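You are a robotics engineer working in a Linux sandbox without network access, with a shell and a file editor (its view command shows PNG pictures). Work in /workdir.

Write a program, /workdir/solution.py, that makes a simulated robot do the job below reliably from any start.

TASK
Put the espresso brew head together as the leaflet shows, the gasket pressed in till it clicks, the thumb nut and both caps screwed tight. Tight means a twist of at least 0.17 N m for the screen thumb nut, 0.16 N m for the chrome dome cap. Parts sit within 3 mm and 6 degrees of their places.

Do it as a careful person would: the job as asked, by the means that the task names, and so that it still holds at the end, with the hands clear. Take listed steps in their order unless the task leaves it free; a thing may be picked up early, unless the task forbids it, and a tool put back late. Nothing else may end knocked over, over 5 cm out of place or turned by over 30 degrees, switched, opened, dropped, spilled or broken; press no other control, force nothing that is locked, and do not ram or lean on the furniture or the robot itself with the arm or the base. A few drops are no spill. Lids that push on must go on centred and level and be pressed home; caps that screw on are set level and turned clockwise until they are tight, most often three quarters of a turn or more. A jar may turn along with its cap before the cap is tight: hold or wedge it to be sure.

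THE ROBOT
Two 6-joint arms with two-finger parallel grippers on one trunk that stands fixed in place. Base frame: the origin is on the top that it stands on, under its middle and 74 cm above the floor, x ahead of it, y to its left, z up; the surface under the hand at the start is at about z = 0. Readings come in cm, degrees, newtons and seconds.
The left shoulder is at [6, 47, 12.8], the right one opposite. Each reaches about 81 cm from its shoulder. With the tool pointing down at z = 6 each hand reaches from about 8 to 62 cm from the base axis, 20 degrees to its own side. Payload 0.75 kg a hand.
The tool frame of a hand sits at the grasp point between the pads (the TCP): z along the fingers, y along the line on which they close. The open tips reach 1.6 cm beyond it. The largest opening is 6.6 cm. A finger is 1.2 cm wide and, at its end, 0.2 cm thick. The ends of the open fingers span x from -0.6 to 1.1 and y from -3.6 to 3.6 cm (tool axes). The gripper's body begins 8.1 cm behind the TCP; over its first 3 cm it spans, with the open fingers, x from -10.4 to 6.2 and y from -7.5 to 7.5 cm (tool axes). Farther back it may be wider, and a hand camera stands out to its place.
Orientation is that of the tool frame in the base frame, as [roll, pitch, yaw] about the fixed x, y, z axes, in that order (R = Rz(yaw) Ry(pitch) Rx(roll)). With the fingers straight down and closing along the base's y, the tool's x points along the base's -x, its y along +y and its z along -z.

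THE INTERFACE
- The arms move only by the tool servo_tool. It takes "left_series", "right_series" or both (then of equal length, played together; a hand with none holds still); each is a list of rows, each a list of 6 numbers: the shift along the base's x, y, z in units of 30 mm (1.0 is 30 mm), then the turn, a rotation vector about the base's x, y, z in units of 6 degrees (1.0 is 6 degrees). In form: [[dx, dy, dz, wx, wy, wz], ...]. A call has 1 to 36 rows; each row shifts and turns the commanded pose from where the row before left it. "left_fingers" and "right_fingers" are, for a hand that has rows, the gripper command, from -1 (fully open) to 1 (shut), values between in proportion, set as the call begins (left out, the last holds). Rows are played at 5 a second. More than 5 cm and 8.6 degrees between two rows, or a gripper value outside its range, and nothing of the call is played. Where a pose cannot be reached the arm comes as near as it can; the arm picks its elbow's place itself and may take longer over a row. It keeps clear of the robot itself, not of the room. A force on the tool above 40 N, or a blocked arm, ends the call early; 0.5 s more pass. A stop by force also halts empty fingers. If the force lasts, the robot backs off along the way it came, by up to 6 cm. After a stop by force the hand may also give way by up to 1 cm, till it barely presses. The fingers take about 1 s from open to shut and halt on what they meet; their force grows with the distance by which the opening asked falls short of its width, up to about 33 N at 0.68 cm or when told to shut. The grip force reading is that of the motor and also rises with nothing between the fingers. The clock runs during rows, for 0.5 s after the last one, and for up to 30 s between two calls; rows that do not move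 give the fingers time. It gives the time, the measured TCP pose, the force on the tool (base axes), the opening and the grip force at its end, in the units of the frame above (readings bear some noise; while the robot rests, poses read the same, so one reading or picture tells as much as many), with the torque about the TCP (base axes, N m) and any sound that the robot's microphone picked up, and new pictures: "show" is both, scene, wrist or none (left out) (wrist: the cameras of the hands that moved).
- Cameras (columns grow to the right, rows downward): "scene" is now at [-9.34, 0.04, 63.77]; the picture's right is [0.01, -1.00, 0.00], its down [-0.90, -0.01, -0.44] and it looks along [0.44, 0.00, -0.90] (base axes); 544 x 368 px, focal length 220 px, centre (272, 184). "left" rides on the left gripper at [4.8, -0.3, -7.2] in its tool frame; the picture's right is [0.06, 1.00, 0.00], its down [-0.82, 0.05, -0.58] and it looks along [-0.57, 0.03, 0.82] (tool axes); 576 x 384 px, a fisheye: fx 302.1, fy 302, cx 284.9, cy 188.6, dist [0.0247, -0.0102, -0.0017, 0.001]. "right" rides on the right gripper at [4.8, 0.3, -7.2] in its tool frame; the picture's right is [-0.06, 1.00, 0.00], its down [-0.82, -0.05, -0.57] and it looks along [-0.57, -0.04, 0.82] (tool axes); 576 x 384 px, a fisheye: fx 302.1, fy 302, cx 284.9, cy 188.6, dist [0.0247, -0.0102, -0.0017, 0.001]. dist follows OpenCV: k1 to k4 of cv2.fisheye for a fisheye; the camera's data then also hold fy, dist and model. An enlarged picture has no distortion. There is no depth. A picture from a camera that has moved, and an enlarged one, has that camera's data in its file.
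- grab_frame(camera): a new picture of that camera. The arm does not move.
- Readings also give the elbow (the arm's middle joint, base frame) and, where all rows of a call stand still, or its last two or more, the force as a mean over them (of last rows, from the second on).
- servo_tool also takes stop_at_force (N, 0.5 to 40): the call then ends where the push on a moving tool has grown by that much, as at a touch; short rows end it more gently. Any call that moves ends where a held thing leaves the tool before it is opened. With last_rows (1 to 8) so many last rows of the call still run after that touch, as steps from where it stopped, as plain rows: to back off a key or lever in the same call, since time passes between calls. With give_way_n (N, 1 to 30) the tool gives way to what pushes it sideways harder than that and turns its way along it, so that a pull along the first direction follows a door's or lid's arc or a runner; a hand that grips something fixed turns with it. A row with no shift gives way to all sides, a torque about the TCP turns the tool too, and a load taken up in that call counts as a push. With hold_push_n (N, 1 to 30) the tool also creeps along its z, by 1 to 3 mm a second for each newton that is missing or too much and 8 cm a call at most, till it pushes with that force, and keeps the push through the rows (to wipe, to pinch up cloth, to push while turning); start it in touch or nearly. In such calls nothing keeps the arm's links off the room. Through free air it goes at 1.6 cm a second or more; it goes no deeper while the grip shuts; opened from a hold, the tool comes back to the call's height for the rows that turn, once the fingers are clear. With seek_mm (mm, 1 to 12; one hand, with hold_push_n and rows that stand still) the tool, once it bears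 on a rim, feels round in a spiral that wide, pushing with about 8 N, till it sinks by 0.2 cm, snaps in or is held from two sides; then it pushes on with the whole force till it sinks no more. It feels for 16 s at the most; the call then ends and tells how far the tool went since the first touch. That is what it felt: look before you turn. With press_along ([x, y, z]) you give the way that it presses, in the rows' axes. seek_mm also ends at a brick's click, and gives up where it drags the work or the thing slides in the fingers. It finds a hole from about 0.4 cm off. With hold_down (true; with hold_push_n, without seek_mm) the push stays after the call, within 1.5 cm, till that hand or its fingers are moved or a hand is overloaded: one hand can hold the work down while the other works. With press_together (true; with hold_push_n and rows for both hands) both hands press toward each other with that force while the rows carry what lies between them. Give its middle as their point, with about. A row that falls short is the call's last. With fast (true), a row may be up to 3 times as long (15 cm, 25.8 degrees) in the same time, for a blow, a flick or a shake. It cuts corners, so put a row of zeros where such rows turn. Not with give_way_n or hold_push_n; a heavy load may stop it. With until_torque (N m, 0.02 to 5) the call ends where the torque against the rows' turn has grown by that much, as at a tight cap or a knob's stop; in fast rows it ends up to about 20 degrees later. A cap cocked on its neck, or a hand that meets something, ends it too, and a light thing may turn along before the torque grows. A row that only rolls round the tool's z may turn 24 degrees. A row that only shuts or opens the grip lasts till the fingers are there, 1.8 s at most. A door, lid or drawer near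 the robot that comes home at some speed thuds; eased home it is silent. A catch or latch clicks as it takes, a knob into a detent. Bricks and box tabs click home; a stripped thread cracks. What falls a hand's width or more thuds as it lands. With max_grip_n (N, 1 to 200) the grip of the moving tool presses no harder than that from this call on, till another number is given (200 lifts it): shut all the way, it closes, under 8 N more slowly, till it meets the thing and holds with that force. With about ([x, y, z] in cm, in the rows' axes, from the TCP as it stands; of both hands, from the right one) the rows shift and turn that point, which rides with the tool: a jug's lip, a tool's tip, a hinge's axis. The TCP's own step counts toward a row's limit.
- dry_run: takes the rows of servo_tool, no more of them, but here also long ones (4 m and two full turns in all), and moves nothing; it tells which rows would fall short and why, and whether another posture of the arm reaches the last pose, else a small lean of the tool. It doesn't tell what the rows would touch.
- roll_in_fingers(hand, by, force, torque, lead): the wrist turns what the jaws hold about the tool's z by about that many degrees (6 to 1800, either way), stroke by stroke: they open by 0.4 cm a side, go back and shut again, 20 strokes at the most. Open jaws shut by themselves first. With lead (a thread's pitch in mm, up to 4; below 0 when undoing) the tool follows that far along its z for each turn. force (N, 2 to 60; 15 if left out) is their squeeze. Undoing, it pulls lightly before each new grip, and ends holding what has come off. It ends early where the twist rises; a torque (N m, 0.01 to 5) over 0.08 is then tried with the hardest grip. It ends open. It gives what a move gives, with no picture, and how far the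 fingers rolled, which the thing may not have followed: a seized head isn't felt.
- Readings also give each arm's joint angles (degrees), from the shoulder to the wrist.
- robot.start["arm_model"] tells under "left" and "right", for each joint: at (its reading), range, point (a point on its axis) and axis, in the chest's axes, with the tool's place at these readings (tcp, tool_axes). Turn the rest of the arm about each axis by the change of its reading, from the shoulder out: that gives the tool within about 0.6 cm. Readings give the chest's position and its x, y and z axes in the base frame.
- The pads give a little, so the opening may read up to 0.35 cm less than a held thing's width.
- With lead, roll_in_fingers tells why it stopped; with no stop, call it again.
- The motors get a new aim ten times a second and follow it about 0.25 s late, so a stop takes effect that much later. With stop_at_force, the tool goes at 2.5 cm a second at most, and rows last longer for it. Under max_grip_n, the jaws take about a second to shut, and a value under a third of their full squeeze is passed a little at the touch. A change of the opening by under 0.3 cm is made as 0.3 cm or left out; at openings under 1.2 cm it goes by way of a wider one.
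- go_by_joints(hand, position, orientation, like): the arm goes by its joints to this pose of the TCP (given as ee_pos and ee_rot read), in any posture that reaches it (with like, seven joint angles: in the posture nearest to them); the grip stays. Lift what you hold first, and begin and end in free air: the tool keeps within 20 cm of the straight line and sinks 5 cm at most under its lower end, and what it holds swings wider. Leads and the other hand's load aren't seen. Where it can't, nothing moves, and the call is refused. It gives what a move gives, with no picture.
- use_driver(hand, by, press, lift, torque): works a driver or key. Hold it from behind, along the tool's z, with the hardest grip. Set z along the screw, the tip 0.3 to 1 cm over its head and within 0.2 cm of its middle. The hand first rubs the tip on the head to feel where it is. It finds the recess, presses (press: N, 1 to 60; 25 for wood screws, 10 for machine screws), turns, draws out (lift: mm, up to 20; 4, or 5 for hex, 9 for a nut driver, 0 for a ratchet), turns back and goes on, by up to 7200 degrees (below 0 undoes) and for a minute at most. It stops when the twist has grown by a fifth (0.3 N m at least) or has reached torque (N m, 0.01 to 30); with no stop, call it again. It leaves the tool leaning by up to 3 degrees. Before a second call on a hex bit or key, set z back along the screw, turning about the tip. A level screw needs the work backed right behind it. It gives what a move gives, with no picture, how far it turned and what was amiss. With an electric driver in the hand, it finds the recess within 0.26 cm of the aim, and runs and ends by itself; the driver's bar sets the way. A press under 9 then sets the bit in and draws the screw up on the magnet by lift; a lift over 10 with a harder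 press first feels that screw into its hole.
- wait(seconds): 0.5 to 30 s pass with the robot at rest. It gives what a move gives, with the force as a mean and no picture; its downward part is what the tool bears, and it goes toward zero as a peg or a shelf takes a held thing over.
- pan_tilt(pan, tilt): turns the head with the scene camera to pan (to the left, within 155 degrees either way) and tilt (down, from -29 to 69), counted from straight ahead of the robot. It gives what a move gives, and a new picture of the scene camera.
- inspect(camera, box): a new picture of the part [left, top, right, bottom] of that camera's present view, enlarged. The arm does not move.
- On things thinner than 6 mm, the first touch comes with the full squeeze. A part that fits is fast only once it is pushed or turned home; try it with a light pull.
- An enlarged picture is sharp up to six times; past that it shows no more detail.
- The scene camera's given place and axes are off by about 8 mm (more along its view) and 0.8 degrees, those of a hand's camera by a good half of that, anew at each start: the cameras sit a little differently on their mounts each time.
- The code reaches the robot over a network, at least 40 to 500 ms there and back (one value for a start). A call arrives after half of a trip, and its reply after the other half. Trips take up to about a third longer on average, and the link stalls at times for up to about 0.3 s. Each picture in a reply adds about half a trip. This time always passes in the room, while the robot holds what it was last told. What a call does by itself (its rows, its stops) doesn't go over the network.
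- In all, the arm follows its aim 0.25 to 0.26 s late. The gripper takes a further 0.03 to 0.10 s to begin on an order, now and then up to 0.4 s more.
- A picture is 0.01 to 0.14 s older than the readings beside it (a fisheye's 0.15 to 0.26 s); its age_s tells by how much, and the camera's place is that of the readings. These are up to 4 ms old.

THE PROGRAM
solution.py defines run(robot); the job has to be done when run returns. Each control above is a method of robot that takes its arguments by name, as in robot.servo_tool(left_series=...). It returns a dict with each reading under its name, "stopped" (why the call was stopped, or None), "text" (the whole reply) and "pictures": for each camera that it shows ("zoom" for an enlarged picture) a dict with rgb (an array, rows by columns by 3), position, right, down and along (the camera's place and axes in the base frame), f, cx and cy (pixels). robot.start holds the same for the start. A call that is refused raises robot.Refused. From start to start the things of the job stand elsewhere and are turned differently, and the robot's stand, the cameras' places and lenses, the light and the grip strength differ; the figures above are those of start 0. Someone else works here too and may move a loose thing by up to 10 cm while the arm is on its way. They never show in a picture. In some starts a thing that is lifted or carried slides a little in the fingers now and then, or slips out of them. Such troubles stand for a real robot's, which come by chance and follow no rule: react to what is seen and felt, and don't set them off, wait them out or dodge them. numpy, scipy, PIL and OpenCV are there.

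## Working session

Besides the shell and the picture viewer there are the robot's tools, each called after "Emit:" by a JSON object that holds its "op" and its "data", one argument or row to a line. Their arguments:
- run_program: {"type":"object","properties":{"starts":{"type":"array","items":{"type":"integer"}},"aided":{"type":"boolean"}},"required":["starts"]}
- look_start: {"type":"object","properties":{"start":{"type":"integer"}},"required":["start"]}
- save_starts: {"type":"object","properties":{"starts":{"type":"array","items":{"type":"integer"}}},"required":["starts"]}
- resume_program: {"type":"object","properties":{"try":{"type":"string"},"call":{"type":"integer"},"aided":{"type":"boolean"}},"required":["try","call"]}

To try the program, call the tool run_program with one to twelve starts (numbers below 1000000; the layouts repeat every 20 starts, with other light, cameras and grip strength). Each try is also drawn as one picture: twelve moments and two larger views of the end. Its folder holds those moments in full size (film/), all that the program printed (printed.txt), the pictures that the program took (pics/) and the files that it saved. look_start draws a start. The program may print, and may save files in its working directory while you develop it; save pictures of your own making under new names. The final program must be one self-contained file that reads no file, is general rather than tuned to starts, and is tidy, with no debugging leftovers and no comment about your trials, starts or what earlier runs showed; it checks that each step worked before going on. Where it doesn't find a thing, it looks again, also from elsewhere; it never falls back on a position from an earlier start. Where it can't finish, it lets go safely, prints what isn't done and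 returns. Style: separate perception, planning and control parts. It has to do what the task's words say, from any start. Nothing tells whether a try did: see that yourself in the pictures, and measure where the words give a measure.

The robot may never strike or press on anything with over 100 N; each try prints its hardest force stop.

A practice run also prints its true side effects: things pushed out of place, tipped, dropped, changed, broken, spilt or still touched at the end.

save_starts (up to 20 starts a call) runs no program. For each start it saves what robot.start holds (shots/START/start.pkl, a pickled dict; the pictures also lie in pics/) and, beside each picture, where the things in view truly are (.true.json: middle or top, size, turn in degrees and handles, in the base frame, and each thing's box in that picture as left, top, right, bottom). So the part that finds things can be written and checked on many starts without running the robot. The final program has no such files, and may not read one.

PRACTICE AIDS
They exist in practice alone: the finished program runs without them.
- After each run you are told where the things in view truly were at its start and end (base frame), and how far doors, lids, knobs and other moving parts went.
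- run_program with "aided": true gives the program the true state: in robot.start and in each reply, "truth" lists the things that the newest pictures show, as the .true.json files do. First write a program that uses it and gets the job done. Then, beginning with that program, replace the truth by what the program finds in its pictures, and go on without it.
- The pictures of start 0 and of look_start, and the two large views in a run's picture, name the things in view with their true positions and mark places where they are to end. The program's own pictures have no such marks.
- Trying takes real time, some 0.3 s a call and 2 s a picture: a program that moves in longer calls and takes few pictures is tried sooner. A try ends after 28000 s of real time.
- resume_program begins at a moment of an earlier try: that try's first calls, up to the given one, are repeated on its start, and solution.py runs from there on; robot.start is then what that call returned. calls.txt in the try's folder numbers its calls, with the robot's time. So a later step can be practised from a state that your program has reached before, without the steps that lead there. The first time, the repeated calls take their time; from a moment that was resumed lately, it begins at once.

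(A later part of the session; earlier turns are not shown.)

Emit:
{"op": "resume_program", "data": {
  "try": "067_start129",
  "call": 714,
  "aided": true
}}

```text
start 129: the program ran to its end; ended at 1250 s after 4 calls; force stops 0; side effects: none; picture: runs/069_start129/film.png
truly, at the start (base frame, cm): brew head body middle [33.2, 1.8, 4.1], turned 2.0 degrees; brass diffuser middle [17.2, 21.2, 0.8], turned -33.0 degrees; shower screen middle [25.2, 25.4, 0.6], turned -83.0 degrees; brass valve pin middle [28.5, -9.4, 2.0], turned 37.0 degrees; valve spring middle [42.0, -10.3, 1.2], turned 39.0 degrees; blue jet filter middle [40.9, -32.7, 2.0], turned 130.0 degrees; group gasket middle [13.6, 1.3, 0.8], turned -156.0 degrees; screen thumb nut middle [39.7, 22.5, 0.7], turned -98.0 degrees; chrome dome cap middle [30.1, -31.4, 1.7], turned -54.0 degrees; chrome dome cap middle [45.9, -20.4, 1.7], turned -36.0 degrees; leaflet middle [61.5, 5.6, 13.3], turned -95.0 degrees
truly, at the end (base frame, cm): brew head body middle [33.0, 3.2, 4.1], turned 5.0 degrees; brass diffuser middle [27.6, 2.7, 6.0], turned -27.0 degrees; shower screen middle [27.6, 2.8, 6.4], turned -81.0 degrees; brass valve pin middle [35.2, 3.5, 7.0], turned 43.0 degrees; blue jet filter middle [41.0, 3.9, 7.0], turned 166.0 degrees; group gasket middle [27.6, 2.8, 6.0], turned -140.0 degrees; screen thumb nut middle [27.6, 2.8, 7.7], turned -79.0 degrees; chrome dome cap middle [35.2, 3.4, 8.3], turned 3.0 degrees; chrome dome cap middle [41.0, 3.9, 8.3], turned -159.0 degrees; leaflet middle [61.5, 5.6, 13.3], turned -95.0 degrees
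time_s: 1249.4
left_ee_pos: [40.36, 3.01, 11.85]
left_ee_rot: [178.8, 1.0, -47.0]
left_contact_force: [-4.7, 5.9, -1.5]
left_torque: [-0.1, 0.01, 0.02]
left_finger_gap: 4.96
left_gripper_force: 0.1
left_joint angles: [51.6, 48.1, 0.0, 35.3, 1.3, 97.4, -175.3]
left_elbow: [22.41, 26.42, 28.41]
left hand out of reach, approached as far as the arm can: row 1 (row 1: joint 6 at its end (1 is at the shoulder); short by 0.2 cm and 6.0 degrees)
right_ee_pos: [26.75, -46.2, 28.6]
right_ee_rot: [-178.8, -0.2, -178.8]
right_contact_force: [-0.4, -0.3, -0.2]
right_torque: [0.03, -0.01, -0.02]
right_finger_gap: 5.02
right_gripper_force: 0.0
right_joint angles: [3.4, -27.3, 0.0, 105.0, -1.2, 102.6, 1.9]
right_elbow: [-2.38, -47.51, 42.2]
left joints allow a turn about the tool's z of: [0.0, -350.0]
chest position: [-0.03, 0.01, 12.79]
chest axes: [[1.0, 0.0, 0.0], [0.0, 1.0, 0.0], [0.0, 0.0, 1.0]]
head pan, tilt: [-10.2, 52.7]
stance [  55.8  -52.    11.8 -175.    -0.9   -1.3] span 59.27372824641526
zero every row is in reach
up every row is in reach
back every row is in reach
in every row is in reach
```

```bash
cd /workdir && python3 build.py && cp sol.py solution.py && wc -l src/*.py && cat src/g_plan.py
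```

```text
   105 src/a_geometry.py
   125 src/b_things.py
   292 src/c_edges.py
   296 src/d_find.py
   227 src/e_astray.py
    94 src/f_arm.py
   456 src/g_plan.py
   265 src/h_control.py
   361 src/i_workshop.py
   447 src/j_job.py
  2668 total


# ======================================================================================
# Planning: what an arm reaches, what is in its way, and how to take and carry a part
# ======================================================================================

FULL_SPAN = 59.3        # shoulder to wrist, a little short of a straight arm
TRAVEL_HEIGHT = 17.0    # of the tool, with a held part well above the brew head


def stance_of(side, tool):
    """A pose about the shoulder: radius, bearing, height, twist, lean outward and sideways."""
    out = tool[:3, 3] - SHOULDERS[side]
    lean = turn_onto(-UP, tool[:3, 2])
    last_joint = wrap(heading(skeleton(side, tool)[1][4] @ tool[:3, :3]) - 90)
    twist = last_joint + wrap(heading(turn(-lean) @ tool[:3, 1]) - 90 - heading(out) - last_joint)
    lean = turn(-UP * heading(out)) @ lean
    return np.array([norm(out[:2]), heading(out), tool[2, 3], twist, -lean[1], lean[0]])


def pose_of(side, stance):
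    radius, bearing, height, twist, lean_out, lean_aside = stance
    position = flat(SHOULDERS[side]) + radius * towards(bearing) + height * UP
    return pose(position, turn(UP * bearing) @ turn([lean_aside, -lean_out, 0]) @ fingers_down(twist))


def overreach(model, tool):
    """By how much a pose is beyond the arm's stretch or its wrist's range; 0 or less is fine."""
    reading = model.reading_for(tool)
    points, axes = skeleton(model.side, reading)
    pitch = angle_between(axes[3], axes[5])
    return max(norm(points[3] - points[0]) - FULL_SPAN, (pitch - 121) / 3, (18 - pitch) / 3,
               (angle_between(axes[4], reading[:3, 1]) - 160) / 3,
               10 - norm((points[3] - points[0])[:2]))


def strain(model, tool):
    """The cost of working with an arm so straight that it neither feels nor yields lengthwise."""
    wrist = carry(model.reading_for(tool), -HAND * UP)
    return max(0.0, norm(wrist - SHOULDERS[model.side]) - 56)


def leaned_into_reach(model, tool, slack=0.0):
    """The pose with the least added outward lean that the arm can take, or comes nearest to."""
    stance, best = stance_of(model.side, tool), (np.inf, tool)
    for extra in range(0, 51, 2):
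        leaned = pose_of(model.side, stance + [0, 0, 0, 0, extra, 0])
        best = min(best, (overreach(model, leaned), leaned), key=lambda each: each[0])
        if best[0] <= slack:
            break
    return best[1]


def solid(*ranges):
    """Points all through a box, closer together across the tool than along it."""
    return box_corners(*(np.linspace(*ends, int(np.ptp(ends) / spacing) + 2)
                         for ends, spacing in zip(ranges, (1.8, 1.8, 4))))


HAND_POINTS = np.concatenate([solid((-10.4, 0), (-3, 3), (-8.1, -11)),
                              solid((-3, 3), (-7.5, 7.5), (-8.1, -14)),
                              solid((3, 6.4), (-2, 2), (-6.2, -12)),
                              solid((-3, 3), (-3, 3), (-14, -23))])


def finger_points(gap):
    return np.concatenate([finger_corners(half, length)
                           for half in (-gap / 2, gap / 2) for length in (1, 2, 3, 4, 6)])


def outside_box(points, low, high):
    beyond = np.maximum(np.subtract(low, points), points - np.asarray(high))
    return norm(np.maximum(beyond, 0), axis=-1) + np.minimum(beyond.max(-1), 0)


def outside_post(points, centre, radius, height):
    radial = norm(points[:, :2] - centre[:2], axis=1)
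    return outside_box(np.c_[radial, points[:, 2]], (-99, -99), (radius, height))


def distance_map(mask):
    """For each cell of the table, how far it is outside a marked area (negative inside)."""
    mask = mask.astype(np.uint8)
    return cv2.distanceTransform(1 - mask, cv2.DIST_L2, 5) - cv2.distanceTransform(mask, cv2.DIST_L2, 5)


def look_up(layer, x, y):
    column = np.clip(np.round(x - Table.XS[0]), 0, len(Table.XS) - 1).astype(int)
    row = np.clip(np.round(y - Table.YS[0]), 0, len(Table.YS) - 1).astype(int)
    return layer[row, column]


class Room:
    """The things that a hand has to keep clear of, but for a part at apart_from.

    Unless told to reckon closely, it takes the brew head for one block.
    """

    CELLS = np.stack(np.meshgrid(Table.XS, Table.YS, [0]), -1)[:, :, 0]

    def __init__(self, table, body, fitted, apart_from, closely):
        self.body, self.fitted, self.closely = body, fitted, closely
        self.parts = [(group[0].place, group[0].kind.shape) for group in table.clusters()
                      if apart_from is None or norm(flat(group[0].place - apart_from)) > 2.5]
        self.to_clutter = distance_map(~table.bare)
        # Whatever large hides the far side of the table counts as the leaflet.
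        hidden = ~table.bare & (self.CELLS[..., 0] > 38)
        if body is not None:
            hidden &= outside_box(carry(inv(body), self.CELLS), -BOARD, BOARD) > 2
        large = cv2.morphologyEx(hidden.astype(np.uint8), cv2.MORPH_OPEN, np.ones((7, 7)))
        self.to_leaflet = distance_map(large)

    def to_brew_head(self, points):
        local = carry(inv(self.body), points)
        return np.min([*(outside_box(local, *box) for box in BODY_BOXES),
                       *(outside_post(local, *post) for post in body_posts(self.fitted))])

    def clearance(self, points):
        """The least distance from these points to anything that stands on the table."""
        x, y, z = points.T
        gaps = [np.maximum(look_up(self.to_leaflet, x - 0.25 * z, y) - 1, z - 28),
                outside_post(points, np.zeros(2), 5.5, 9), np.hypot(x + 0.12 * z, y) - 3]
        for shoulder in SHOULDERS.values():
            gaps += [outside_post(points, shoulder, 11, 2), outside_post(points, shoulder, 7.5, 18)]
        gaps += [outside_post(points, place, shape.radius, shape.height) for place, shape in self.parts]
        if self.body is not None:
            local = carry(inv(self.body), points)
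            gaps.append(outside_box(local, -BOARD, (*BOARD[:2], BOARD_TOP)))
            gaps.append(self.to_brew_head(points) if self.closely else outside_box(local, *HEAD_BLOCK))
        return min(np.min(gap) for gap in gaps)

    def headroom(self, points):
        """The clearance, also from the table and from anything low and unknown on it."""
        x, y, z = points.T
        over_clutter = np.maximum(look_up(self.to_clutter, x, y) - 0.5, z - 2.0)
        return min(self.clearance(points), z.min(), over_clutter.min())


def between_stances(side, first, last):
    count = int(np.ceil(np.max(np.abs(last - first) / [3, 3.5, 3, 7, 5, 5])))
    return [pose_of(side, stance) for stance in np.linspace(first, last, count + 1)[1:]]


def sweep(side, start, end):
    """Poses from one to another that keep within the wrist's range."""
    return between_stances(side, stance_of(side, start), stance_of(side, end))


def routes(model, room, start, end):
    """Ways from one pose to another round the shoulder, drawn in more or less; the best first."""
    first, last = stance_of(model.side, start), stance_of(model.side, end)
    points = np.concatenate([HAND_POINTS, finger_points(OPEN), [UP * 5]])
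    options = []
    for limit in (99, 46, 38, 30):
        inner = [np.r_[np.clip(stance[0], 20, limit), stance[1:]] for stance in (first, last)]
        corners = [first, *inner, last]
        poses = [tool for a, b in zip(corners, corners[1:]) for tool in between_stances(model.side, a, b)]
        clearance = room.clearance(np.concatenate([carry(tool, points) for tool in [start, *poses]]))
        options.append((min(clearance, 3.0) + 0.01 * limit, poses))
    for _, poses in sorted(options, key=lambda option: -option[0]):
        yield [leaned_into_reach(model, tool) for tool in poses[:-1]] + [end]


def viewpoint(model, eye, target, roll=0.0):
    """The tool pose that has the camera at eye, with the target just ahead of the fingers."""
    sight = target - eye
    rotation = fingers_down(heading(sight), angle_between(sight, -UP) - 14) @ turn(UP * roll)
    return pose(eye - rotation @ model.mount()[:3, 3], rotation)


def lookouts_round(model, room, place):
    """Poses from which the camera sees the table all round a place."""
    bearing = heading(place - SHOULDERS[model.side])
    tools = [pose(flat(place) - 4 * towards(bearing + twist) + UP * 23, fingers_down(bearing + twist))
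             for twist in (0, 100, -100)]
    tools = [leaned_into_reach(model, tool) for tool in tools]
    return [tool for tool in tools if is_free(model, room, [tool])]


def close_lookouts(model, room, point):
    """Up to three poses for close looks at a point from different sides, past the brew head."""
    bearing, options = heading(point - SHOULDERS[model.side]), []
    for twist in (0, 100, -100, 50, -50, 150, -150):
        for height in (8, 11, 14):
            tool = pose(point + UP * height - 1.5 * towards(bearing + twist), fingers_down(bearing + twist))
            tool = leaned_into_reach(model, tool)
            if is_free(model, room, [tool]) and room.clearance(carry(tool, finger_points(OPEN))) > 1:
                sight = np.linspace(point, (tool @ model.mount())[:3, 3], 20)[2:]
                options.append((room.to_brew_head(sight) < 0.5, tool))
                break
    return [tool for _, tool in sorted(options, key=lambda option: option[0])[:3]]


# Leans of the fingers, tried in turn where an arm has to reach far out or close in.
LEANS = (0, 3, 6, -8, 9, 12, -14, 16, 20, -20, 25, -26, -32)
RELAY_COST = 5.0
TIPS = np.array([0.25, 0.0, TIP_Z])     # the middle between the fingertips, in tool axes


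def held_as_planned(kind, lean):
    """The pose in the tool's axes of a part that stood upright when it was gripped at this lean."""
    rotation = fingers_down(0, lean).T
    return pose([*kind.axis, TIP_Z] - rotation @ UP * (kind.shape.height - kind.depth), rotation)


def holding(held, foot, yaw, up=UP):
    """The tool pose that has a held part stand at foot, with the camera facing yaw."""
    return pose(foot, turn(turn_onto(UP, up)) @ turn(UP * yaw)) @ inv(held)


def opening_for(kind):
    return min(OPEN, kind.width + 1.8)


def is_free(model, room, tools, spare=0.0):
    """Whether the arm reaches all of these poses, with some to spare, and has room for its hand."""
    if any(overreach(model, tool) > -spare for tool in tools):
        return False
    return room.headroom(np.concatenate([carry(tool, HAND_POINTS) for tool in tools])) > 0.5


def plan_on_table(model, room, kind, place, held):
    """The facings at which a part can be taken from the table or put there, as (cost, yaw)."""
    bearing = heading(place - SHOULDERS[model.side])
    options = []
    for twist in range(-150, 151, 15):
        tool = holding(held, place, bearing + twist)
        fingers = room.clearance(carry(tool, finger_points(opening_for(kind))))
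        if fingers > 0 and is_free(model, room, [tool, raised(tool, kind.depth + 1)]):
            hand = room.headroom(carry(tool, HAND_POINTS))
            beside = place + np.outer([-1, 1], towards(bearing + twist + 90)) * (kind.shape.radius + 2)
            clutter = look_up(room.to_clutter, *beside[:, :2].T).min()
            cost = 3 * max(0, 1.5 - fingers) + max(0, 3 - hand) + 0.5 * max(0, 1.5 - clutter)
            options.append((cost + abs(twist) / 90, bearing + twist))
    return sorted(options)


def plan_on_body(model, room, step, held, spare=0.0):
    """The facings at which a held part can be brought to its place on the body, as (cost, yaw)."""
    low, high = (carry(room.body, step.foot(z)) for z in (step.seat, step.entry + 0.8))
    bearing = heading(low - SHOULDERS[model.side])
    options = []
    for twist in range(-120, 121, 15):
        tools = [holding(held, foot, bearing + twist) for foot in (low, high)]
        if is_free(model, room, tools, spare):
            hand = room.clearance(carry(tools[0], HAND_POINTS))
            cost = abs(twist) / 90 + max(0, 3 - hand) + 0.5 * strain(model, tools[0])
            options.append((cost, bearing + twist))
    return sorted(options)


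def plan_stroke(model, room, kind, foot):
    """The cost, the grip and the facing of the start of a long clockwise stroke."""
    bearing = heading(foot - SHOULDERS[model.side])
    yaws = bearing + np.arange(140, -141, -7)
    best = (np.inf, None, None)
    for lean in (lean for lean in LEANS if abs(lean) / 6 + 1 < best[0]):
        held = held_as_planned(kind, lean)
        free = [is_free(model, room, [holding(held, foot + UP * 0.6, yaw)], spare=1.0) for yaw in yaws]
        runs = np.split(yaws, np.flatnonzero(np.diff(free)) + 1)[0 if free[0] else 1::2]
        longest = max(runs, key=len, default=())
        if len(longest) > 10:
            cost = abs(lean) / 6 + 50 / len(longest) + strain(model, holding(held, foot, longest[0])) / 2
            best = min(best, (cost, held, longest[0]), key=lambda plan: plan[0])
    return best


def about_axis(held, angle):
    """The motion, in the tool's axes, that turns a held part clockwise about its axis."""
    return pivot(held[:3, 3], -angle * held[:3, 2])


def free_turn(model, room, tool, held):
    """By how much a held part can be turned clockwise in one stroke."""
    angle = 0
    while angle < 273 and is_free(model, room, [tool @ about_axis(held, angle + 7)], spare=0.3):
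        angle += 7
    return angle


def plan_press(model, room, point, twist):
    """The pose with the least lean that has the fingertips at a point; or None."""
    for lean in LEANS:
        rotation = fingers_down(heading(point - SHOULDERS[model.side]) + twist, lean)
        tool = pose(point - rotation @ TIPS, rotation)
        if is_free(model, room, [tool, raised(tool, 1)]):
            return tool
    return None


@dataclass
class Grip:
    """How an arm is to take a part from the table."""
    cost: float
    model: ArmModel
    kind: Kind
    place: np.ndarray
    yaw: float
    lean: float
    fitter: ArmModel = None     # the arm that it has to be put down for, if it cannot be fitted so

    def tool(self, place=None):
        place = self.place if place is None else place
        return holding(held_as_planned(self.kind, self.lean), place, self.yaw)


def plan_grips(model, room, kind, place, leans):
    """The grips of a part on the table, the better ones first. leans gives the cost of each."""
    for lean, extra in leans.items():
        for cost, yaw in plan_on_table(model, room, kind, place, held_as_planned(kind, lean))[:3]:
            yield Grip(cost + extra + abs(lean) / 5, model, kind, place, yaw, lean)


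def fitting_leans(model, room, step):
    """The leans at which an arm can do a step, each with its cost."""
    leans = {}
    for lean in (lean for lean in LEANS if abs(lean) <= 20):
        plans = plan_on_body(model, room, step, held_as_planned(step.kind, lean), spare=0.7)
        if plans:
            leans[lean] = plans[0][0] + abs(lean) / (2 if step.pitch else 5)
    return leans


def plan_step(models, room, step, place):
    """The grips that a step can begin with, the better ones first."""
    leans = {model: fitting_leans(model, room, step) for model in models}
    fitter = min(models, key=lambda model: min(leans[model].values(), default=np.inf))
    if not leans[fitter]:
        return ()
    relay = dict.fromkeys(LEANS, RELAY_COST + min(leans[fitter].values()))
    direct = [plan_grips(model, room, step.kind, place, leans[model]) for model in models]
    relayed = [(replace(grip, fitter=fitter) for grip in plan_grips(model, room, step.kind, place, relay))
               for model in models]
    return best_first(direct + relayed)


def best_first(plans):
    return heapq.merge(*plans, key=lambda plan: plan.cost)


def free_places(room, models, near):
    """Bare places on the table that these arms reach with ease, the handiest first."""
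    cells = Room.CELLS[::2, ::2].reshape(-1, 3)
    space = np.minimum(look_up(room.to_clutter, *cells[:, :2].T),
                       outside_box(carry(inv(room.body), cells), -BOARD, BOARD))
    for place, shape in room.parts:
        space = np.minimum(space, norm(cells - place, axis=1) - shape.radius)
    radii = np.array([norm(flat(cells - SHOULDERS[model.side]), axis=1) for model in models])
    cost = (np.maximum(8 - space, 0) + 0.5 * np.maximum(radii.max(0) - 50, 0)
            + np.maximum(25 - radii.min(0), 0) + np.maximum(16 - norm(cells, axis=1), 0)
            + 0.05 * norm(cells - near, axis=1))
    usable = (space > 3.5) & (radii.max(0) < 58) & (radii.min(0) > 20) & (cells[:, 0] > 4)
    return [cells[k] for k in np.argsort(cost) if usable[k]]


# How a part can rest on the table. One grip turns it by a quarter turn at most.
UPRIGHT, LYING, UPSIDE_DOWN = range(3)
RESCUE_PLAY = 1.2       # by how much the fingers open beyond the width of a fallen part


def posture_of(frame):
    return int(round(angle_between(frame[:3, 2], UP) / 90))


def resting(shape, held, posture):
    """The frame, in the tool's axes, in which a held part is upright once it rests in a posture."""
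    if posture != LYING:
        return held if posture == UPRIGHT else turned_over(shape, held)
    up = unit(np.cross(held[:3, 2], np.cross([1e-3, 0, -1], held[:3, 2])))
    return pose(middle_of(shape, held) - up * shape.radius, turn(turn_onto(-UP, up)) @ fingers_down(0).T)


def ground_clearance(rest, width):
    """How far the hand is off the table as it puts a part down; below 0 if the fingers touch."""
    hand, fingers = (carry(inv(rest), points)[:, 2].min() for points in (HAND_POINTS, finger_points(width)))
    return hand if fingers > 0.05 else -1.0


@dataclass
class Rescue:
    """How an arm is to take a part that has gone astray, and the posture to put it down in."""
    cost: float
    model: ArmModel
    kind: Kind
    frame: np.ndarray   # the part's pose
    held: np.ndarray
    width: float
    posture: int

    def tool(self, frame=None, back=0.0):
        return (self.frame if frame is None else frame) @ inv(self.held) @ pose(-UP * back)


def same_footing(tool, other):
    """Whether the fingers come down at about the same two places in both poses."""
    return norm(carry(tool, TIPS) - carry(other, TIPS)) < 1.2 and abs(tool[:3, 1] @ other[:3, 1]) > 0.9


def pinches(kind, frame):
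    """Where to pinch a part in any pose: across its axis, a ring by its wall, or from end to end.

    Each is (cost, the direction of closing, how far along the axis from the middle, width).
    """
    shape, axis, wall = kind.shape, frame[:3, 2], -kind.axis[1]
    level = unit(np.cross(UP + [1e-4, 0, 0], axis))
    to_end = (shape.height / 2 - 0.6 * kind.depth) * (1 if axis[2] > -0.5 else -1)
    lies = abs(axis[2]) < 0.6
    for cost, beyond in ((0, to_end), (2, -to_end))[:2 if lies and to_end > 0.5 else 1]:
        width = 2 * max(r for r, low, top in shape.drums if low <= shape.height / 2 + beyond <= top)
        for spin in range(0, 360, 20) if abs(axis[2]) > 0.9 else (0, 180, 20, 160, -20, -160):
            yield cost, turn(spin * axis) @ level, beyond, kind.width if wall else width
    for sign in (1, -1) if lies else ():
        yield 3, sign * axis, 0.0, shape.height


def odd_grips(kind, frame):
    """Ways to grip a part in any pose.

    Each is (cost, the part's pose with y along the grip where it can be, the tool's pose, width).
    """
    shape, axis, wall = kind.shape, frame[:3, 2], -kind.axis[1]
    middle = middle_of(shape, frame)
    for extra, closing, beyond, width in pinches(kind, frame):
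        across = abs(closing @ axis) < 0.5
        for lean in range(-48, 57, 4) if across else (0, 12, -12, 24):
            along = turn(-lean * closing) @ unit(closing * closing[2] - UP)
            if across:
                tips = middle + beyond * axis + wall * closing + 0.3 * along
                part = pose(frame[:3, 3], np.c_[np.cross(closing, axis), closing, axis])
            else:
                tips, part = middle + min(0.3, 1.3 - shape.radius) * along, frame
            if not (wall and across and along @ axis * np.sign(beyond) > -0.55):
                rotation = np.c_[np.cross(closing, along), closing, along]
                cost = extra + abs(lean) / 40 + 5 * abs(closing[2])
                yield cost, part, pose(tips - rotation @ TIPS, rotation), width


def plan_rescues(models, room, kind, frame, worst=UPSIDE_DOWN):
    """The ways to take a part that has gone astray and put it down in a posture, at worst this one."""
    shape = kind.shape
    frames = [frame, turned_over(shape, frame)] if kind.reversible else [frame]
    for cost, part, tool, width in (grip for each in frames for grip in odd_grips(kind, each)):
        held, opened = inv(tool) @ part, finger_points(min(OPEN, width + RESCUE_PLAY))
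        grounds = [ground_clearance(resting(shape, held, posture), width) for posture in range(worst + 1)]
        posture = next((posture for posture, ground in enumerate(grounds) if ground > 0.6), None)
        if posture is None or carry(tool, opened)[:, 2].min() < 0.05:
            continue
        way = [tool, tool @ pose(-2 * UP), raised(tool @ pose(-2 * UP), 3)]
        fingers = room.clearance(np.concatenate([carry(each, opened) for each in way]))
        hand = min(grounds[posture], room.headroom(carry(tool, HAND_POINTS)))
        clutter = look_up(room.to_clutter, *carry(tool, opened[opened[:, 2] > 0.5])[:, :2].T).min()
        cost += (8 * posture + 3 * max(0, 0.8 - fingers) + 20 * (fingers < 0) + 2 * max(0, 2 - hand)
                 + 2 * np.clip(1 - clutter, 0, 3))
        for model in models if fingers > -0.35 and hand > 0.5 else ():
            if is_free(model, room, way, spare=0.5):
                yield Rescue(cost + strain(model, tool), model, kind, part, held, width, posture)
```

```bash
cd /workdir && cat src/h_control.py
```

```text
# ======================================================================================
# Control: one arm with its gripper and camera
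# ======================================================================================


WIDE_BOX = [90, 0, 480, 190]
ROW_UNITS = np.array([3, 3, 3, 6, 6, 6])
USUAL_POSTURE = [0, -27, 0, 105, 0, 104, 0]
STRIDE, BUMP = 0.5, 15      # near things: the longest step in cm, and the push in N that ends a move


class Trouble(Exception):
    """The job cannot go on."""


class Setback(Exception):
    """Something went wrong that another attempt may put right."""


class Lost(Setback):
    """A part has gone astray from the pose in which it was last known."""

    def __init__(self, kind, frame):
        super().__init__(f"the {kind.name} has gone astray")
        self.kind, self.frame = kind, frame


class Link:
    """The robot and its latest readings."""

    def __init__(self, robot):
        self.robot = robot
        self.readings = robot.start
        self.heard_click = False

    def call(self, name, **arguments):
        reply = getattr(self.robot, name)(**arguments)
        if "left_ee_pos" in reply:
            self.readings = reply
        self.heard_click |= any(sound in str(reply.get("heard")) for sound in ("click", "snap"))
        return reply


def camera_pose(picture):
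    axes = np.array([picture["right"], picture["down"], picture["along"]]).T
    return pose(picture["position"], Rotation.from_matrix(axes).as_matrix())


@dataclass
class Load:
    kind: Kind
    pose: np.ndarray    # in the tool's axes
    gap: float          # of the fingers as they took it
    posture: int = UPRIGHT      # in which it can be put down

    @property
    def rest(self):
        return resting(self.kind.shape, self.pose, self.posture)


class Hand:
    """Takes and gives true poses; the arm model turns them into and from the robot's readings."""

    def __init__(self, link, side):
        self.link, self.side = link, side
        self.command = self.reading
        self.load = None
        picture = link.readings["pictures"][side]
        self.lens = picture["f"], np.array([picture["cx"], picture["cy"]])
        self.model = ArmModel(side, inv(self.reading) @ camera_pose(picture))

    def read(self, name):
        return self.link.readings[f"{self.side}_{name}"]

    @property
    def reading(self):
        rotation = Rotation.from_euler("xyz", self.read("ee_rot"), degrees=True).as_matrix()
        return pose(self.read("ee_pos"), rotation)

    @property
    def tool(self):
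        return self.model.true_pose(self.reading)

    @property
    def camera(self):
        return self.model.camera(self.reading)

    @property
    def gap(self):
        return self.read("finger_gap")

    @property
    def push(self):
        """How hard the tool bears down, the joints' friction included."""
        return self.link.readings.get(f"{self.side}_mean force", self.read("contact_force"))[2]

    @property
    def twist(self):
        """The torque with which the wrist turns clockwise, its friction included."""
        return -np.dot(self.read("torque"), self.reading[:3, 2])

    def play(self, commands, pace=3.5, rest=1, **options):
        """Leads the commanded pose through these poses. Gives the last reply."""
        rows = []
        for command in commands:
            step = step_between(self.command, command)
            count = int(max(norm(step[:3]) / pace, norm(step[3:]) / 8)) + 1
            rows += [list(step / count / ROW_UNITS)] * count
            self.command = command
        rows += [[0.0] * 6] * rest
        for first in range(0, len(rows), 36):
            reply = self.link.call("servo_tool", **{f"{self.side}_series": rows[first:first + 36]}, **options)
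            if reply["stopped"] or "out of reach" in reply["text"]:
                self.command = self.reading
                break
        if self.load is not None and (self.gap < 0.6 * self.load.gap or "left the tool" in reply["text"]):
            load, self.load = self.load, None
            raise Lost(load.kind, self.tool @ load.pose)
        return reply

    def would_clear(self, poses):
        """Whether the arm would get through these poses, clear of the robot's own body."""
        poses = poses[::-(len(poses) // 36 + 1)][::-1]
        commands = [self.command] + [self.model.reading_for(tool) for tool in poses]
        rows = [list(step_between(a, b) / ROW_UNITS) for a, b in zip(commands, commands[1:])]
        text = self.link.call("dry_run", **{f"{self.side}_series": rows})["text"]
        return "would meet" not in text and "would fall short" not in text

    def swing_to(self, tool):
        """Goes to a pose by the joints, into the arm's usual posture."""
        angles = Rotation.from_matrix(tool[:3, :3]).as_euler("xyz", degrees=True)
        self.link.call("go_by_joints", hand=self.side, position=list(tool[:3, 3]),
                       orientation=list(angles), like=USUAL_POSTURE)
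        self.command = self.reading

    def follow(self, poses, **options):
        return self.play([self.model.reading_for(tool) for tool in poses], **options)

    def miss(self, goal):
        """The step that is still to go to a true pose."""
        return step_between(self.tool, goal)

    def nudge(self, step, **options):
        return self.play([stepped(self.command, step)], **options)

    def settle(self, goal, across, along):
        """Corrects the command till the tool is at the goal, within these distances if it can.

        It goes by short steps, and no farther once it bears on something.
        """
        for _ in range(7 + int(norm(self.miss(goal)[:3]) / STRIDE)):
            miss = self.miss(goal)
            if norm(miss[:2]) < across and abs(miss[2]) < along and norm(miss[3:]) < 1.5:
                return
            step = np.r_[miss[:3] * min(0.9, STRIDE / (norm(miss[:3]) + 1e-6)), 0.4 * miss[3:]]
            if self.nudge(step, pace=1.0)["stopped"] or self.push > BUMP:
                self.nudge(np.r_[UP * 0.3, 0, 0, 0])
                break
        if norm(self.miss(goal)[:3]) > 0.4 + along:
            raise Setback("the arm does not get there")

    def approach(self, goal, across, along):
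        """Goes to a pose near by with the present trail behind the command allowed for, and settles."""
        self.nudge(self.miss(goal) * [1, 1, 0.85, 1, 1, 1], pace=1.5)
        self.settle(goal, across, along)

    def step_down(self, goal, height):
        """One step down that also steers toward the vertical through a pose."""
        return self.nudge(np.r_[0.6 * self.miss(goal)[:2], -height, 0, 0, 0], rest=3)

    def lower(self, goal, force=4.0):
        """Steps down to a pose, or till something bears the tool. Gives the height that is left."""
        self.step_down(goal, 0.1)
        free = self.push
        for _ in range(25):
            if self.miss(goal)[2] > -0.05:
                break
            self.step_down(goal, 0.35)
            if self.push - free > force:
                self.nudge(np.r_[UP * 0.2, 0, 0, 0])
                break
        return -self.miss(goal)[2]

    def ease_up(self, goal):
        """Steps straight up to a pose, swaying a little so that nothing clings to what it holds."""
        for count in range(30):
            if self.miss(goal)[2] < 0.05:
                break
            self.step_down(pose(0.25 * towards(150 * count)) @ goal, -0.2)

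    def rise(self, height):
        top = self.tool[2, 3] + height
        for _ in range(3):
            goal = raised(self.model.true_pose(self.command), top + 0.1 - self.tool[2, 3])
            self.follow([leaned_into_reach(self.model, goal, 0.5)], pace=1.5, rest=2)
            if self.tool[2, 3] > top - 0.6:
                break

    def seek(self):
        """Feels round for a hole under the load and pushes the load into it."""
        self.play([], rest=2, hold_push_n=4, seek_mm=3)
        self.command = self.reading

    def stroke(self, held, angle, torque, **options):
        """Turns a gripped part clockwise, yielding sideways. Gives how far, and if it resisted."""
        start, first = self.command, self.reading
        count = int(np.ceil(angle / 7.9))
        reply = self.play([start @ about_axis(held, angle * k / count) for k in range(1, count + 1)],
                          until_torque=torque, give_way_n=2, **options)
        self.command = self.reading
        turned = -np.dot(turn_of(first[:3, :3].T @ self.reading[:3, :3]), held[:3, 2])
        return (turned + 45) % 360 - 45, bool(reply["stopped"])

    def tighten(self, held, angle, torque):
        """Turns a gripped part on by small steps, toward a torque. Gives the most that it held."""
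        start, twists, most = (self.tool @ held)[:3, 3], [0.0], 0.0
        for count in range(min(16, int(angle / 3))):
            self.play([self.command @ about_axis(held, 3.0)], rest=3)
            twists.append(self.twist)
            slipping = norm(flat((self.tool @ held)[:3, 3] - start)) > 0.3
            # A single reading counts for less than two in a row.
            most = max(most, min(twists[-2:]), twists[-1] - 0.06)
            if most > torque or slipping or (count > 4 and max(twists) < 0.4 * torque):
                break
        return most

    def holds(self, kind):
        return -0.33 < self.gap - kind.width < 0.25

    def let_go(self, rise=4.0, back=0.0):
        self.load = None
        self.set_gap(self.gap + 1.9)
        if back:
            self.nudge(np.r_[-back * self.tool[:3, 2], 0, 0, 0], pace=1.0)
        self.rise(rise)

    def set_gap(self, gap, force=200):
        order = float(np.clip(1 - 2 * gap / OPEN, -1, 1))
        return self.play([], rest=3, max_grip_n=force, **{f"{self.side}_fingers": order})

    def look(self, point=None, radius=None, masked=True):
        """A wide picture, or an enlarged one of this radius round a point."""
        box = WIDE_BOX
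        if point is not None:
            seen = carry(inv(self.camera), point)
            focal, centre = self.lens
            middle = centre + focal * unit(seen[:2]) * np.radians(angle_between(seen, UP))
            half = np.clip(focal * np.arctan(radius / norm(seen)), 45, 190)
            middle = np.clip(middle, 10, [566, 374])
            box = [int(value) for value in np.clip([middle - half, middle + half], 0, [576, 384]).ravel()]
        view = View(self.link.call("inspect", camera=self.side, box=box)["pictures"]["zoom"])
        return self.without_fingers(view) if masked else view

    def without_load(self, view):
        shape, held = self.load.kind.shape, self.load.pose
        rims = np.concatenate([round_edge(shape.radius, z)[::4, 0] for z in (0, shape.height)])
        view.cover(carry(inv(self.model.mount()) @ held, rims), margin=0.1)
        return view

    def without_fingers(self, view):
        for half in (-self.gap / 2, self.gap / 2):
            view.cover(carry(inv(self.model.mount()), finger_corners(half)), margin=0.06)
        return view
```

```bash
cd /workdir && cat src/i_workshop.py
```

```text
# ======================================================================================
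# The workshop: what is known of it, and the trips and looks that keep that up to date
# ======================================================================================

# Places and facings of the left hand, mirrored for the right one.
SURVEY = (((30, 38, 34), -90), ((20, 20, 33), -150), ((32, 17, 31), -90), ((40, 24, 32), -30))
PARK = (26, 46, 28)
# Where a camera looks at the body from: back toward its shoulder, aside, height, and its roll.
BODY_VIEWS = ((5, 0, 33, 0), (14, 12, 30, 35), (14, -12, 34, -35), (21, 0, 38, 0))
# Where on the brew head the middle of a fallen part may come to lie, in patches for one look each.
PERCHES = (box_corners((-7.2, -3.8), (-1.7, 1.7), (6.8,)),
           np.array([(-0.6, 0, 6.8), (2.2, 0, 8.0)]),
           np.array([(5.1, 0, 7.0), (8.0, 0, 8.0), (10.5, 0, 7.0)]))
PLAUSIBLE, CONVINCING = 1.1, 1.3    # scores of a part that was found any way up


def for_side(side, position, yaw=0.0):
    """A fingers-down pose that is given for the left hand."""
    sign = np.sign(SHOULDERS[side][1])
    return pose(np.multiply(position, [1, sign, 1]), fingers_down(yaw * sign))


class Workshop:
    def __init__(self, robot):
        self.link = Link(robot)
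        self.hands = [Hand(self.link, side) for side in SHOULDERS]
        self.models = [hand.model for hand in self.hands]
        self.at_work = None     # the hand that is out of its parking place
        self.table = Table()
        self.body = None
        self.sightings = []
        self.loose = [step.kind for step in STEPS]
        self.fitted = []        # (place on the body, shape)
        self.astray = {}        # kind: the pose in which such a part was last known
        self.missed = []        # the places where a part was sought in vain

    def hand_of(self, model):
        return self.hands[self.models.index(model)]

    def room(self, apart_from=None, closely=False):
        return Room(self.table, self.body, self.fitted, apart_from, closely)

    def places(self, kind):
        """Where the loose parts of a kind are thought to stand."""
        return [place for each, place in zip(self.loose, self.table.assign(self.loose))
                if each is kind and place is not None]

    def way_to(self, hand, goal, beyond=()):
        """Poses up to the travelling height, round to above a goal and down to it; or None.

        The arm has to be free to go on from there through the poses beyond.
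        """
        if self.at_work is not hand:
            self.park()
        here = hand.model.true_pose(hand.command)
        up, over = (leaned_into_reach(hand.model, raised(tool, max(0, TRAVEL_HEIGHT - tool[2, 3])))
                    for tool in (here, goal))
        for route in routes(hand.model, self.room(), up, over):
            if hand.would_clear([up, *route, goal, *beyond]):
                return [up, *route, goal]
        return None

    def can_work_at(self, hand, tool):
        """Whether a hand gets to a pose, with some room to move there."""
        around = [pose(0.6 * towards(yaw) - 0.3 * UP) @ tool for yaw in (0, 90, 180, 270)]
        return self.way_to(hand, tool, around) is not None

    def travel(self, hand, goal):
        shift = step_between(hand.tool, goal)
        near = self.at_work is hand and norm(shift[:2]) < 1.0 and norm(shift[3:]) < 20
        way = [goal] if near else self.way_to(hand, goal)
        if way is not None:
            self.at_work = hand
            hand.follow(way, rest=2)
        if way is None or norm(hand.miss(goal)[:3]) > 3:
            self.untangle(hand)
            raise Setback("the arm did not get there")

    def untangle(self, hand):
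        """Frees an arm that has run into the ends of its joints."""
        goal = for_side(hand.side, PARK)
        if self.way_to(hand, goal) is None and hand.tool[2, 3] > TRAVEL_HEIGHT - 3:
            hand.swing_to(goal)

    def park(self):
        if self.at_work is not None:
            self.travel(self.at_work, for_side(self.at_work.side, PARK))
        self.at_work = None

    def survey(self):
        """Looks over the table with both hands, calibrates the arms and finds the things."""
        for hand in self.hands:
            x, y, _ = hand.tool[:3, 3]
            hand.follow([pose((min(x, 33), y, 31), fingers_down(0))], rest=0)
            self.at_work = hand
            self.park()
        looks = []
        for hand in self.hands:
            own = []
            for position, yaw in SURVEY:
                with suppress(Setback):
                    self.travel(hand, for_side(hand.side, position, yaw))
                    own.append((hand.look(masked=False), hand.reading))
            tips = [find_tips(view, hand.model.given_mount, hand.gap) for view, _ in own]
            tips = [point for point in tips if point is not None]
            if not tips:
                raise Trouble("the fingers could not be seen")
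            hand.model.tips_seen = np.median(tips, axis=0)
            own = [(hand.without_fingers(view), reading) for view, reading in own]
            self.calibrate(hand, own)
            looks += [(hand.model, *look) for look in own]
        for model, view, reading in looks:
            self.table.add_look(view, model.camera(reading), self.body)

    def view_body(self, hand, body, behind, aside, height, roll):
        """Goes to one of the viewpoints round the body. Gives the point that it looks at."""
        middle = carry(body, UP * 2.5)
        back = unit(flat(SHOULDERS[hand.side] - middle))
        for extra in range(0, 30, 2):
            eye = flat(middle) + (behind + extra) * back + aside * np.cross(UP, back) + height * UP
            eye[0] = max(eye[0], 16)
            goal = viewpoint(hand.model, eye, middle, roll)
            if overreach(hand.model, goal) < -1:
                break
        with suppress(Setback):     # a look from near there will do
            self.travel(hand, goal)
        return middle

    def calibrate(self, hand, looks):
        """Views the body from several sides, which shows the arm's errors."""
        rough = self.body
        if rough is None:
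            _, rough = max((spot_board(view, hand.model.camera(reading)) for view, reading in looks),
                           key=lambda found: found[0])
        missed = []
        for viewing in BODY_VIEWS:
            middle = self.view_body(hand, rough if self.body is None else self.body, *viewing)
            view = hand.look(middle, 16 if self.seen_by(hand) else 19)
            if not self.sight_body(hand, view, hand.reading):
                missed.append((view, hand.reading))
        if not self.seen_by(hand):
            raise Trouble("the brew head could not be found")
        for view, reading in missed + looks:
            self.sight_body(hand, view, reading)

    def seen_by(self, hand):
        return any(sighting.model is hand.model for sighting in self.sightings)

    def sight_body(self, hand, view, reading):
        camera = hand.model.camera(reading)
        fit = None
        if self.seen_by(hand):
            guess = inv(camera) @ self.body
            ends = carry(guess, box_corners((-8, 8), (0,), (6,)))
            if guess[2, 3] < 5 or not view.shows(view.pixels(ends)).all():
                return False
            fit = refind_body(view, guess)
        fit = fit or find_body(view, camera)
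        if fit is None:
            return False
        self.sightings.append(Sighting(hand.model, reading, fit))
        self.body = calibrate(self.models, self.sightings,
                              camera @ fit.frame if self.body is None else self.body)
        return True

    def look_at_table(self, hand):
        self.table.add_look(hand.look(), hand.camera, self.body)

    def tour(self, near, whole_table):
        """Takes hands to look round a place, or over the whole table. Yields each as it gets there."""
        hands = sorted(self.hands, key=lambda hand: norm(SHOULDERS[hand.side] - near))
        lookouts = [(hands[0], tool) for tool in lookouts_round(hands[0].model, self.room(), near)]
        if whole_table:
            lookouts = [(hand, for_side(hand.side, *place)) for hand in hands for place in SURVEY]
        for hand, tool in lookouts:
            if self.way_to(hand, tool) is not None:
                self.travel(hand, tool)
                hand.set_gap(OPEN)
                yield hand

    def search(self, kind, near):
        """Looks for a standing part of this kind. If there is none, it has gone astray."""
        for whole_table in (False, True):
            for hand in self.tour(near, whole_table):
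                self.look_at_table(hand)
                if self.places(kind):
                    return
        raise Lost(kind, pose(near))

    def miss(self, kind, place):
        """The setback of not finding a part at its place; the second time it has gone astray."""
        again = any(norm(flat(place - other)) < 2.5 for other in self.missed)
        self.table.forget(place, [kind])
        self.missed.append(place)
        return Lost(kind, pose(place)) if again else Setback(f"the {kind.name} is not where it was seen")

    def suspects(self, kind, near, whole_table):
        """Looks for a part that has gone astray. Gives the likeliest places of its middle."""
        others = list(self.loose)
        others.remove(kind)
        known = [place for place in self.table.assign(others) if place is not None]
        seen = []
        for hand in self.tour(near, whole_table):
            view, camera = hand.look(), hand.camera
            hide_brew_head(view, inv(camera) @ self.body, self.fitted)
            seen += suspects_in(view, camera, kind, self.body)
        count, least = (8, 0.004) if whole_table else (3, 0.04)
        rated = []
        for point, likeness in gather(seen):
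            newness = 0.7 if floor_under(point, self.body) else 0.1 + self.table.bareness(point)
            taken = any(norm(flat(point - place)) < 2.0 for place in known)
            nearness = np.exp(-norm(flat(point - near)) / 25)
            rated.append((likeness * newness * nearness * (2.5 * least if taken else 1), point))
        rated.sort(key=lambda each: -each[0])
        return np.reshape([point for rating, point in rated[:count] if rating > least], (-1, 3))

    def circle(self, point):
        """Takes a hand to look closely at a point from several sides. Yields it at each."""
        room, count = self.room(), 0
        for hand in sorted(self.hands, key=lambda hand: abs(norm(flat(point - SHOULDERS[hand.side])) - 36)):
            for tool in close_lookouts(hand.model, room, point):
                if count < 3 and self.can_work_at(hand, tool):
                    self.travel(hand, tool)
                    hand.set_gap(OPEN)
                    count += 1
                    yield hand
            if count > 1:
                break

    def examine(self, kind, points):
        """The score and the pose of a part near one of these neighbouring points, from close looks."""
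        middle = points.mean(0)
        radius = 4.8 + norm(points - middle, axis=1).max()
        looks = [(hand.look(middle, radius), hand.camera) for hand in self.circle(middle)]
        found = [find_any_way_up(looks, kind, point, self.astray[kind][:3, 2]) for point in points if looks]
        found = [(score, frame) for score, frame in found if self.has_room(kind, frame)]
        return max(found, key=lambda each: each[0], default=(0.0, None))

    def has_room(self, kind, frame):
        """Whether a stray part can be in this pose. The brew head's own edges may look like one."""
        step = STEPS[len(self.fitted)]
        middle = carry(inv(self.body), middle_of(kind.shape, frame))
        if norm(flat(middle - step.site)) < 1.5:
            return middle[2] > step.seat + kind.shape.height / 2 - 0.5
        bore = 2.3 if kind is GASKET else 0.0
        return not any(radius > max(bore, norm(flat(middle - place))) and 3.5 < middle[2] < top + 0.15
                       for place, radius, top in body_posts(self.fitted))

    def hiding_places(self, kind):
        """Where a part that has gone astray may be: near by, on the brew head or anywhere else."""
        near = middle_of(kind.shape, self.astray[kind])
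        yield from self.suspects(kind, near, whole_table=False)[:, None]
        perches = [carry(self.body, patch) for patch in PERCHES]
        perches.sort(key=lambda patch: norm(patch.mean(0) - near))
        yield from (patch for patch in perches if norm(flat(patch.mean(0) - near)) < 15)
        yield from self.suspects(kind, near, whole_table=True)[:, None]

    def track_down(self, kind):
        """The pose of a part that has gone astray."""
        examined, best = [], (PLAUSIBLE, None)
        for points in self.hiding_places(kind):
            middle = points.mean(0)
            failures = sum(norm(flat(middle - place)) < 2.0 for place in self.missed)
            if failures < 4 and all(norm(middle - other) > 1.5 for other in examined):
                examined.append(middle)
                best = max(best, self.examine(kind, points), key=lambda found: found[0])
                if best[0] > CONVINCING:
                    break
        if best[1] is None:
            raise Trouble(f"the {kind.name} could not be found")
        frame = same_way_up(kind.shape, best[1], self.astray[kind]) if kind is GASKET else best[1]
        return come_to_rest(kind, frame, self.body)

    def see_part(self, hand, kind, place, reach):
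        """Where a part near this place on the table stands, from a close look."""
        shape = kind.shape
        view = hand.look(place + UP * shape.height / 2, shape.radius + shape.height / 4 + reach + 0.4)
        frame = fit_standing(view, inv(hand.camera) @ pose(flat(place)), shape, reach)
        if frame is None:
            raise self.miss(kind, place)
        return (hand.camera @ frame)[:3, 3]

    def see_stray(self, hand, kind, frame, reach):
        """The pose of a part that lies about as given, from a close look."""
        shape = kind.shape
        view = hand.look(middle_of(shape, frame), np.hypot(shape.radius, shape.height / 2) + reach + 0.5)
        finder = Finder([(view, hand.camera)], shape, frame, reach, [0.0])
        _, rough = finder.rough([frame[:3, 2]])[0]
        return finder.fine(rough, [0.3, 0.3, 0.3, 1, 1, 0.01])[1]

    def see_load(self, hand, fresh=False):
        """Finds out how a part sits in the fingers: fresh from the table, or after it may have slid.

        If it has moved too far to be made out, it counts as astray.
        """
        kind, held = hand.load.kind, hand.load.pose
        shape = kind.shape
        view = hand.look(middle_of(shape, hand.tool @ held), shape.radius + shape.height / 3 + 0.8)
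        mount = hand.model.mount()
        fit = fit_load(view, mount, kind, held, fresh)
        if fit.matches[0] > 0.3:
            hand.load.pose = mount @ fit.frame
        elif not fresh:
            self.astray[kind] = hand.tool @ held

    def see_body(self, hand):
        """The body's pose as this hand's camera sees it from here, or None."""
        view, camera = hand.look(), hand.camera
        if hand.load is not None:
            hand.without_load(view)
        fit = refind_body(view, inv(camera) @ self.body, self.fitted, (1, 1, 0.3, 0.7, 0.7, 2))
        if fit is None:
            return None
        self.body = standing(camera @ fit.frame)
        return camera @ fit.frame

    def search_body(self, hand):
        for viewing in BODY_VIEWS:
            view = hand.look(self.view_body(hand, self.body, *viewing), 22)
            if hand.load is not None:
                hand.without_load(view)
            fit = (refind_body(view, inv(hand.camera) @ self.body, self.fitted)
                   or find_body(view, hand.camera, self.fitted))
            if fit is not None:
                self.body = standing(hand.camera @ fit.frame)
                return
        raise Trouble("the brew head could not be found again")

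    def see_on_body(self, hand, kind, body, foot, least=0.4):
        """The pose of a part that should stand at foot on the body; None if it matches less there."""
        shape = kind.shape
        guess = body @ pose(foot)
        view = hand.look(carry(guess, UP * shape.height * 0.7), shape.radius + shape.height / 4 + 1.0)
        others = [(place - foot, other) for place, other in (*BODY, *self.fitted)]
        fit = fit_part(view, inv(hand.camera) @ guess, shape, 0.5, [0.15, 0.15, 0.3, 1, 1, 0.01], others)
        there = fit.matches[0] > least and (not shape.wire or shows_steel_coil(view, fit.frame, shape))
        return hand.camera @ fit.frame if there else None

    def see_in_place(self, hand, step, highest):
        """Whether a hand sees the step's part in its place, its foot between its seat and this height."""
        body = self.see_body(hand)
        foot = step.foot((step.seat + highest) / 2)
        part = None if body is None else self.see_on_body(hand, step.kind, body, foot, 0.5)
        if part is None:
            return False
        off = carry(inv(body), part[:3, 3]) - foot
        doubt = 0.7 if step.kind.shape.wire else 0.35
        return norm(off[:2]) < 0.45 and abs(off[2]) < doubt + (highest - step.seat) / 2

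    def book(self, step):
        """Notes that a step is done."""
        self.loose.remove(step.kind)
        self.astray.pop(step.kind, None)
        self.fitted.append((step.foot(step.seat), step.kind.shape))

    def unbook(self, step):
        """Notes that the last step that was done is in doubt."""
        self.loose.append(step.kind)
        self.astray[step.kind] = self.body @ pose(self.fitted.pop()[0])
```

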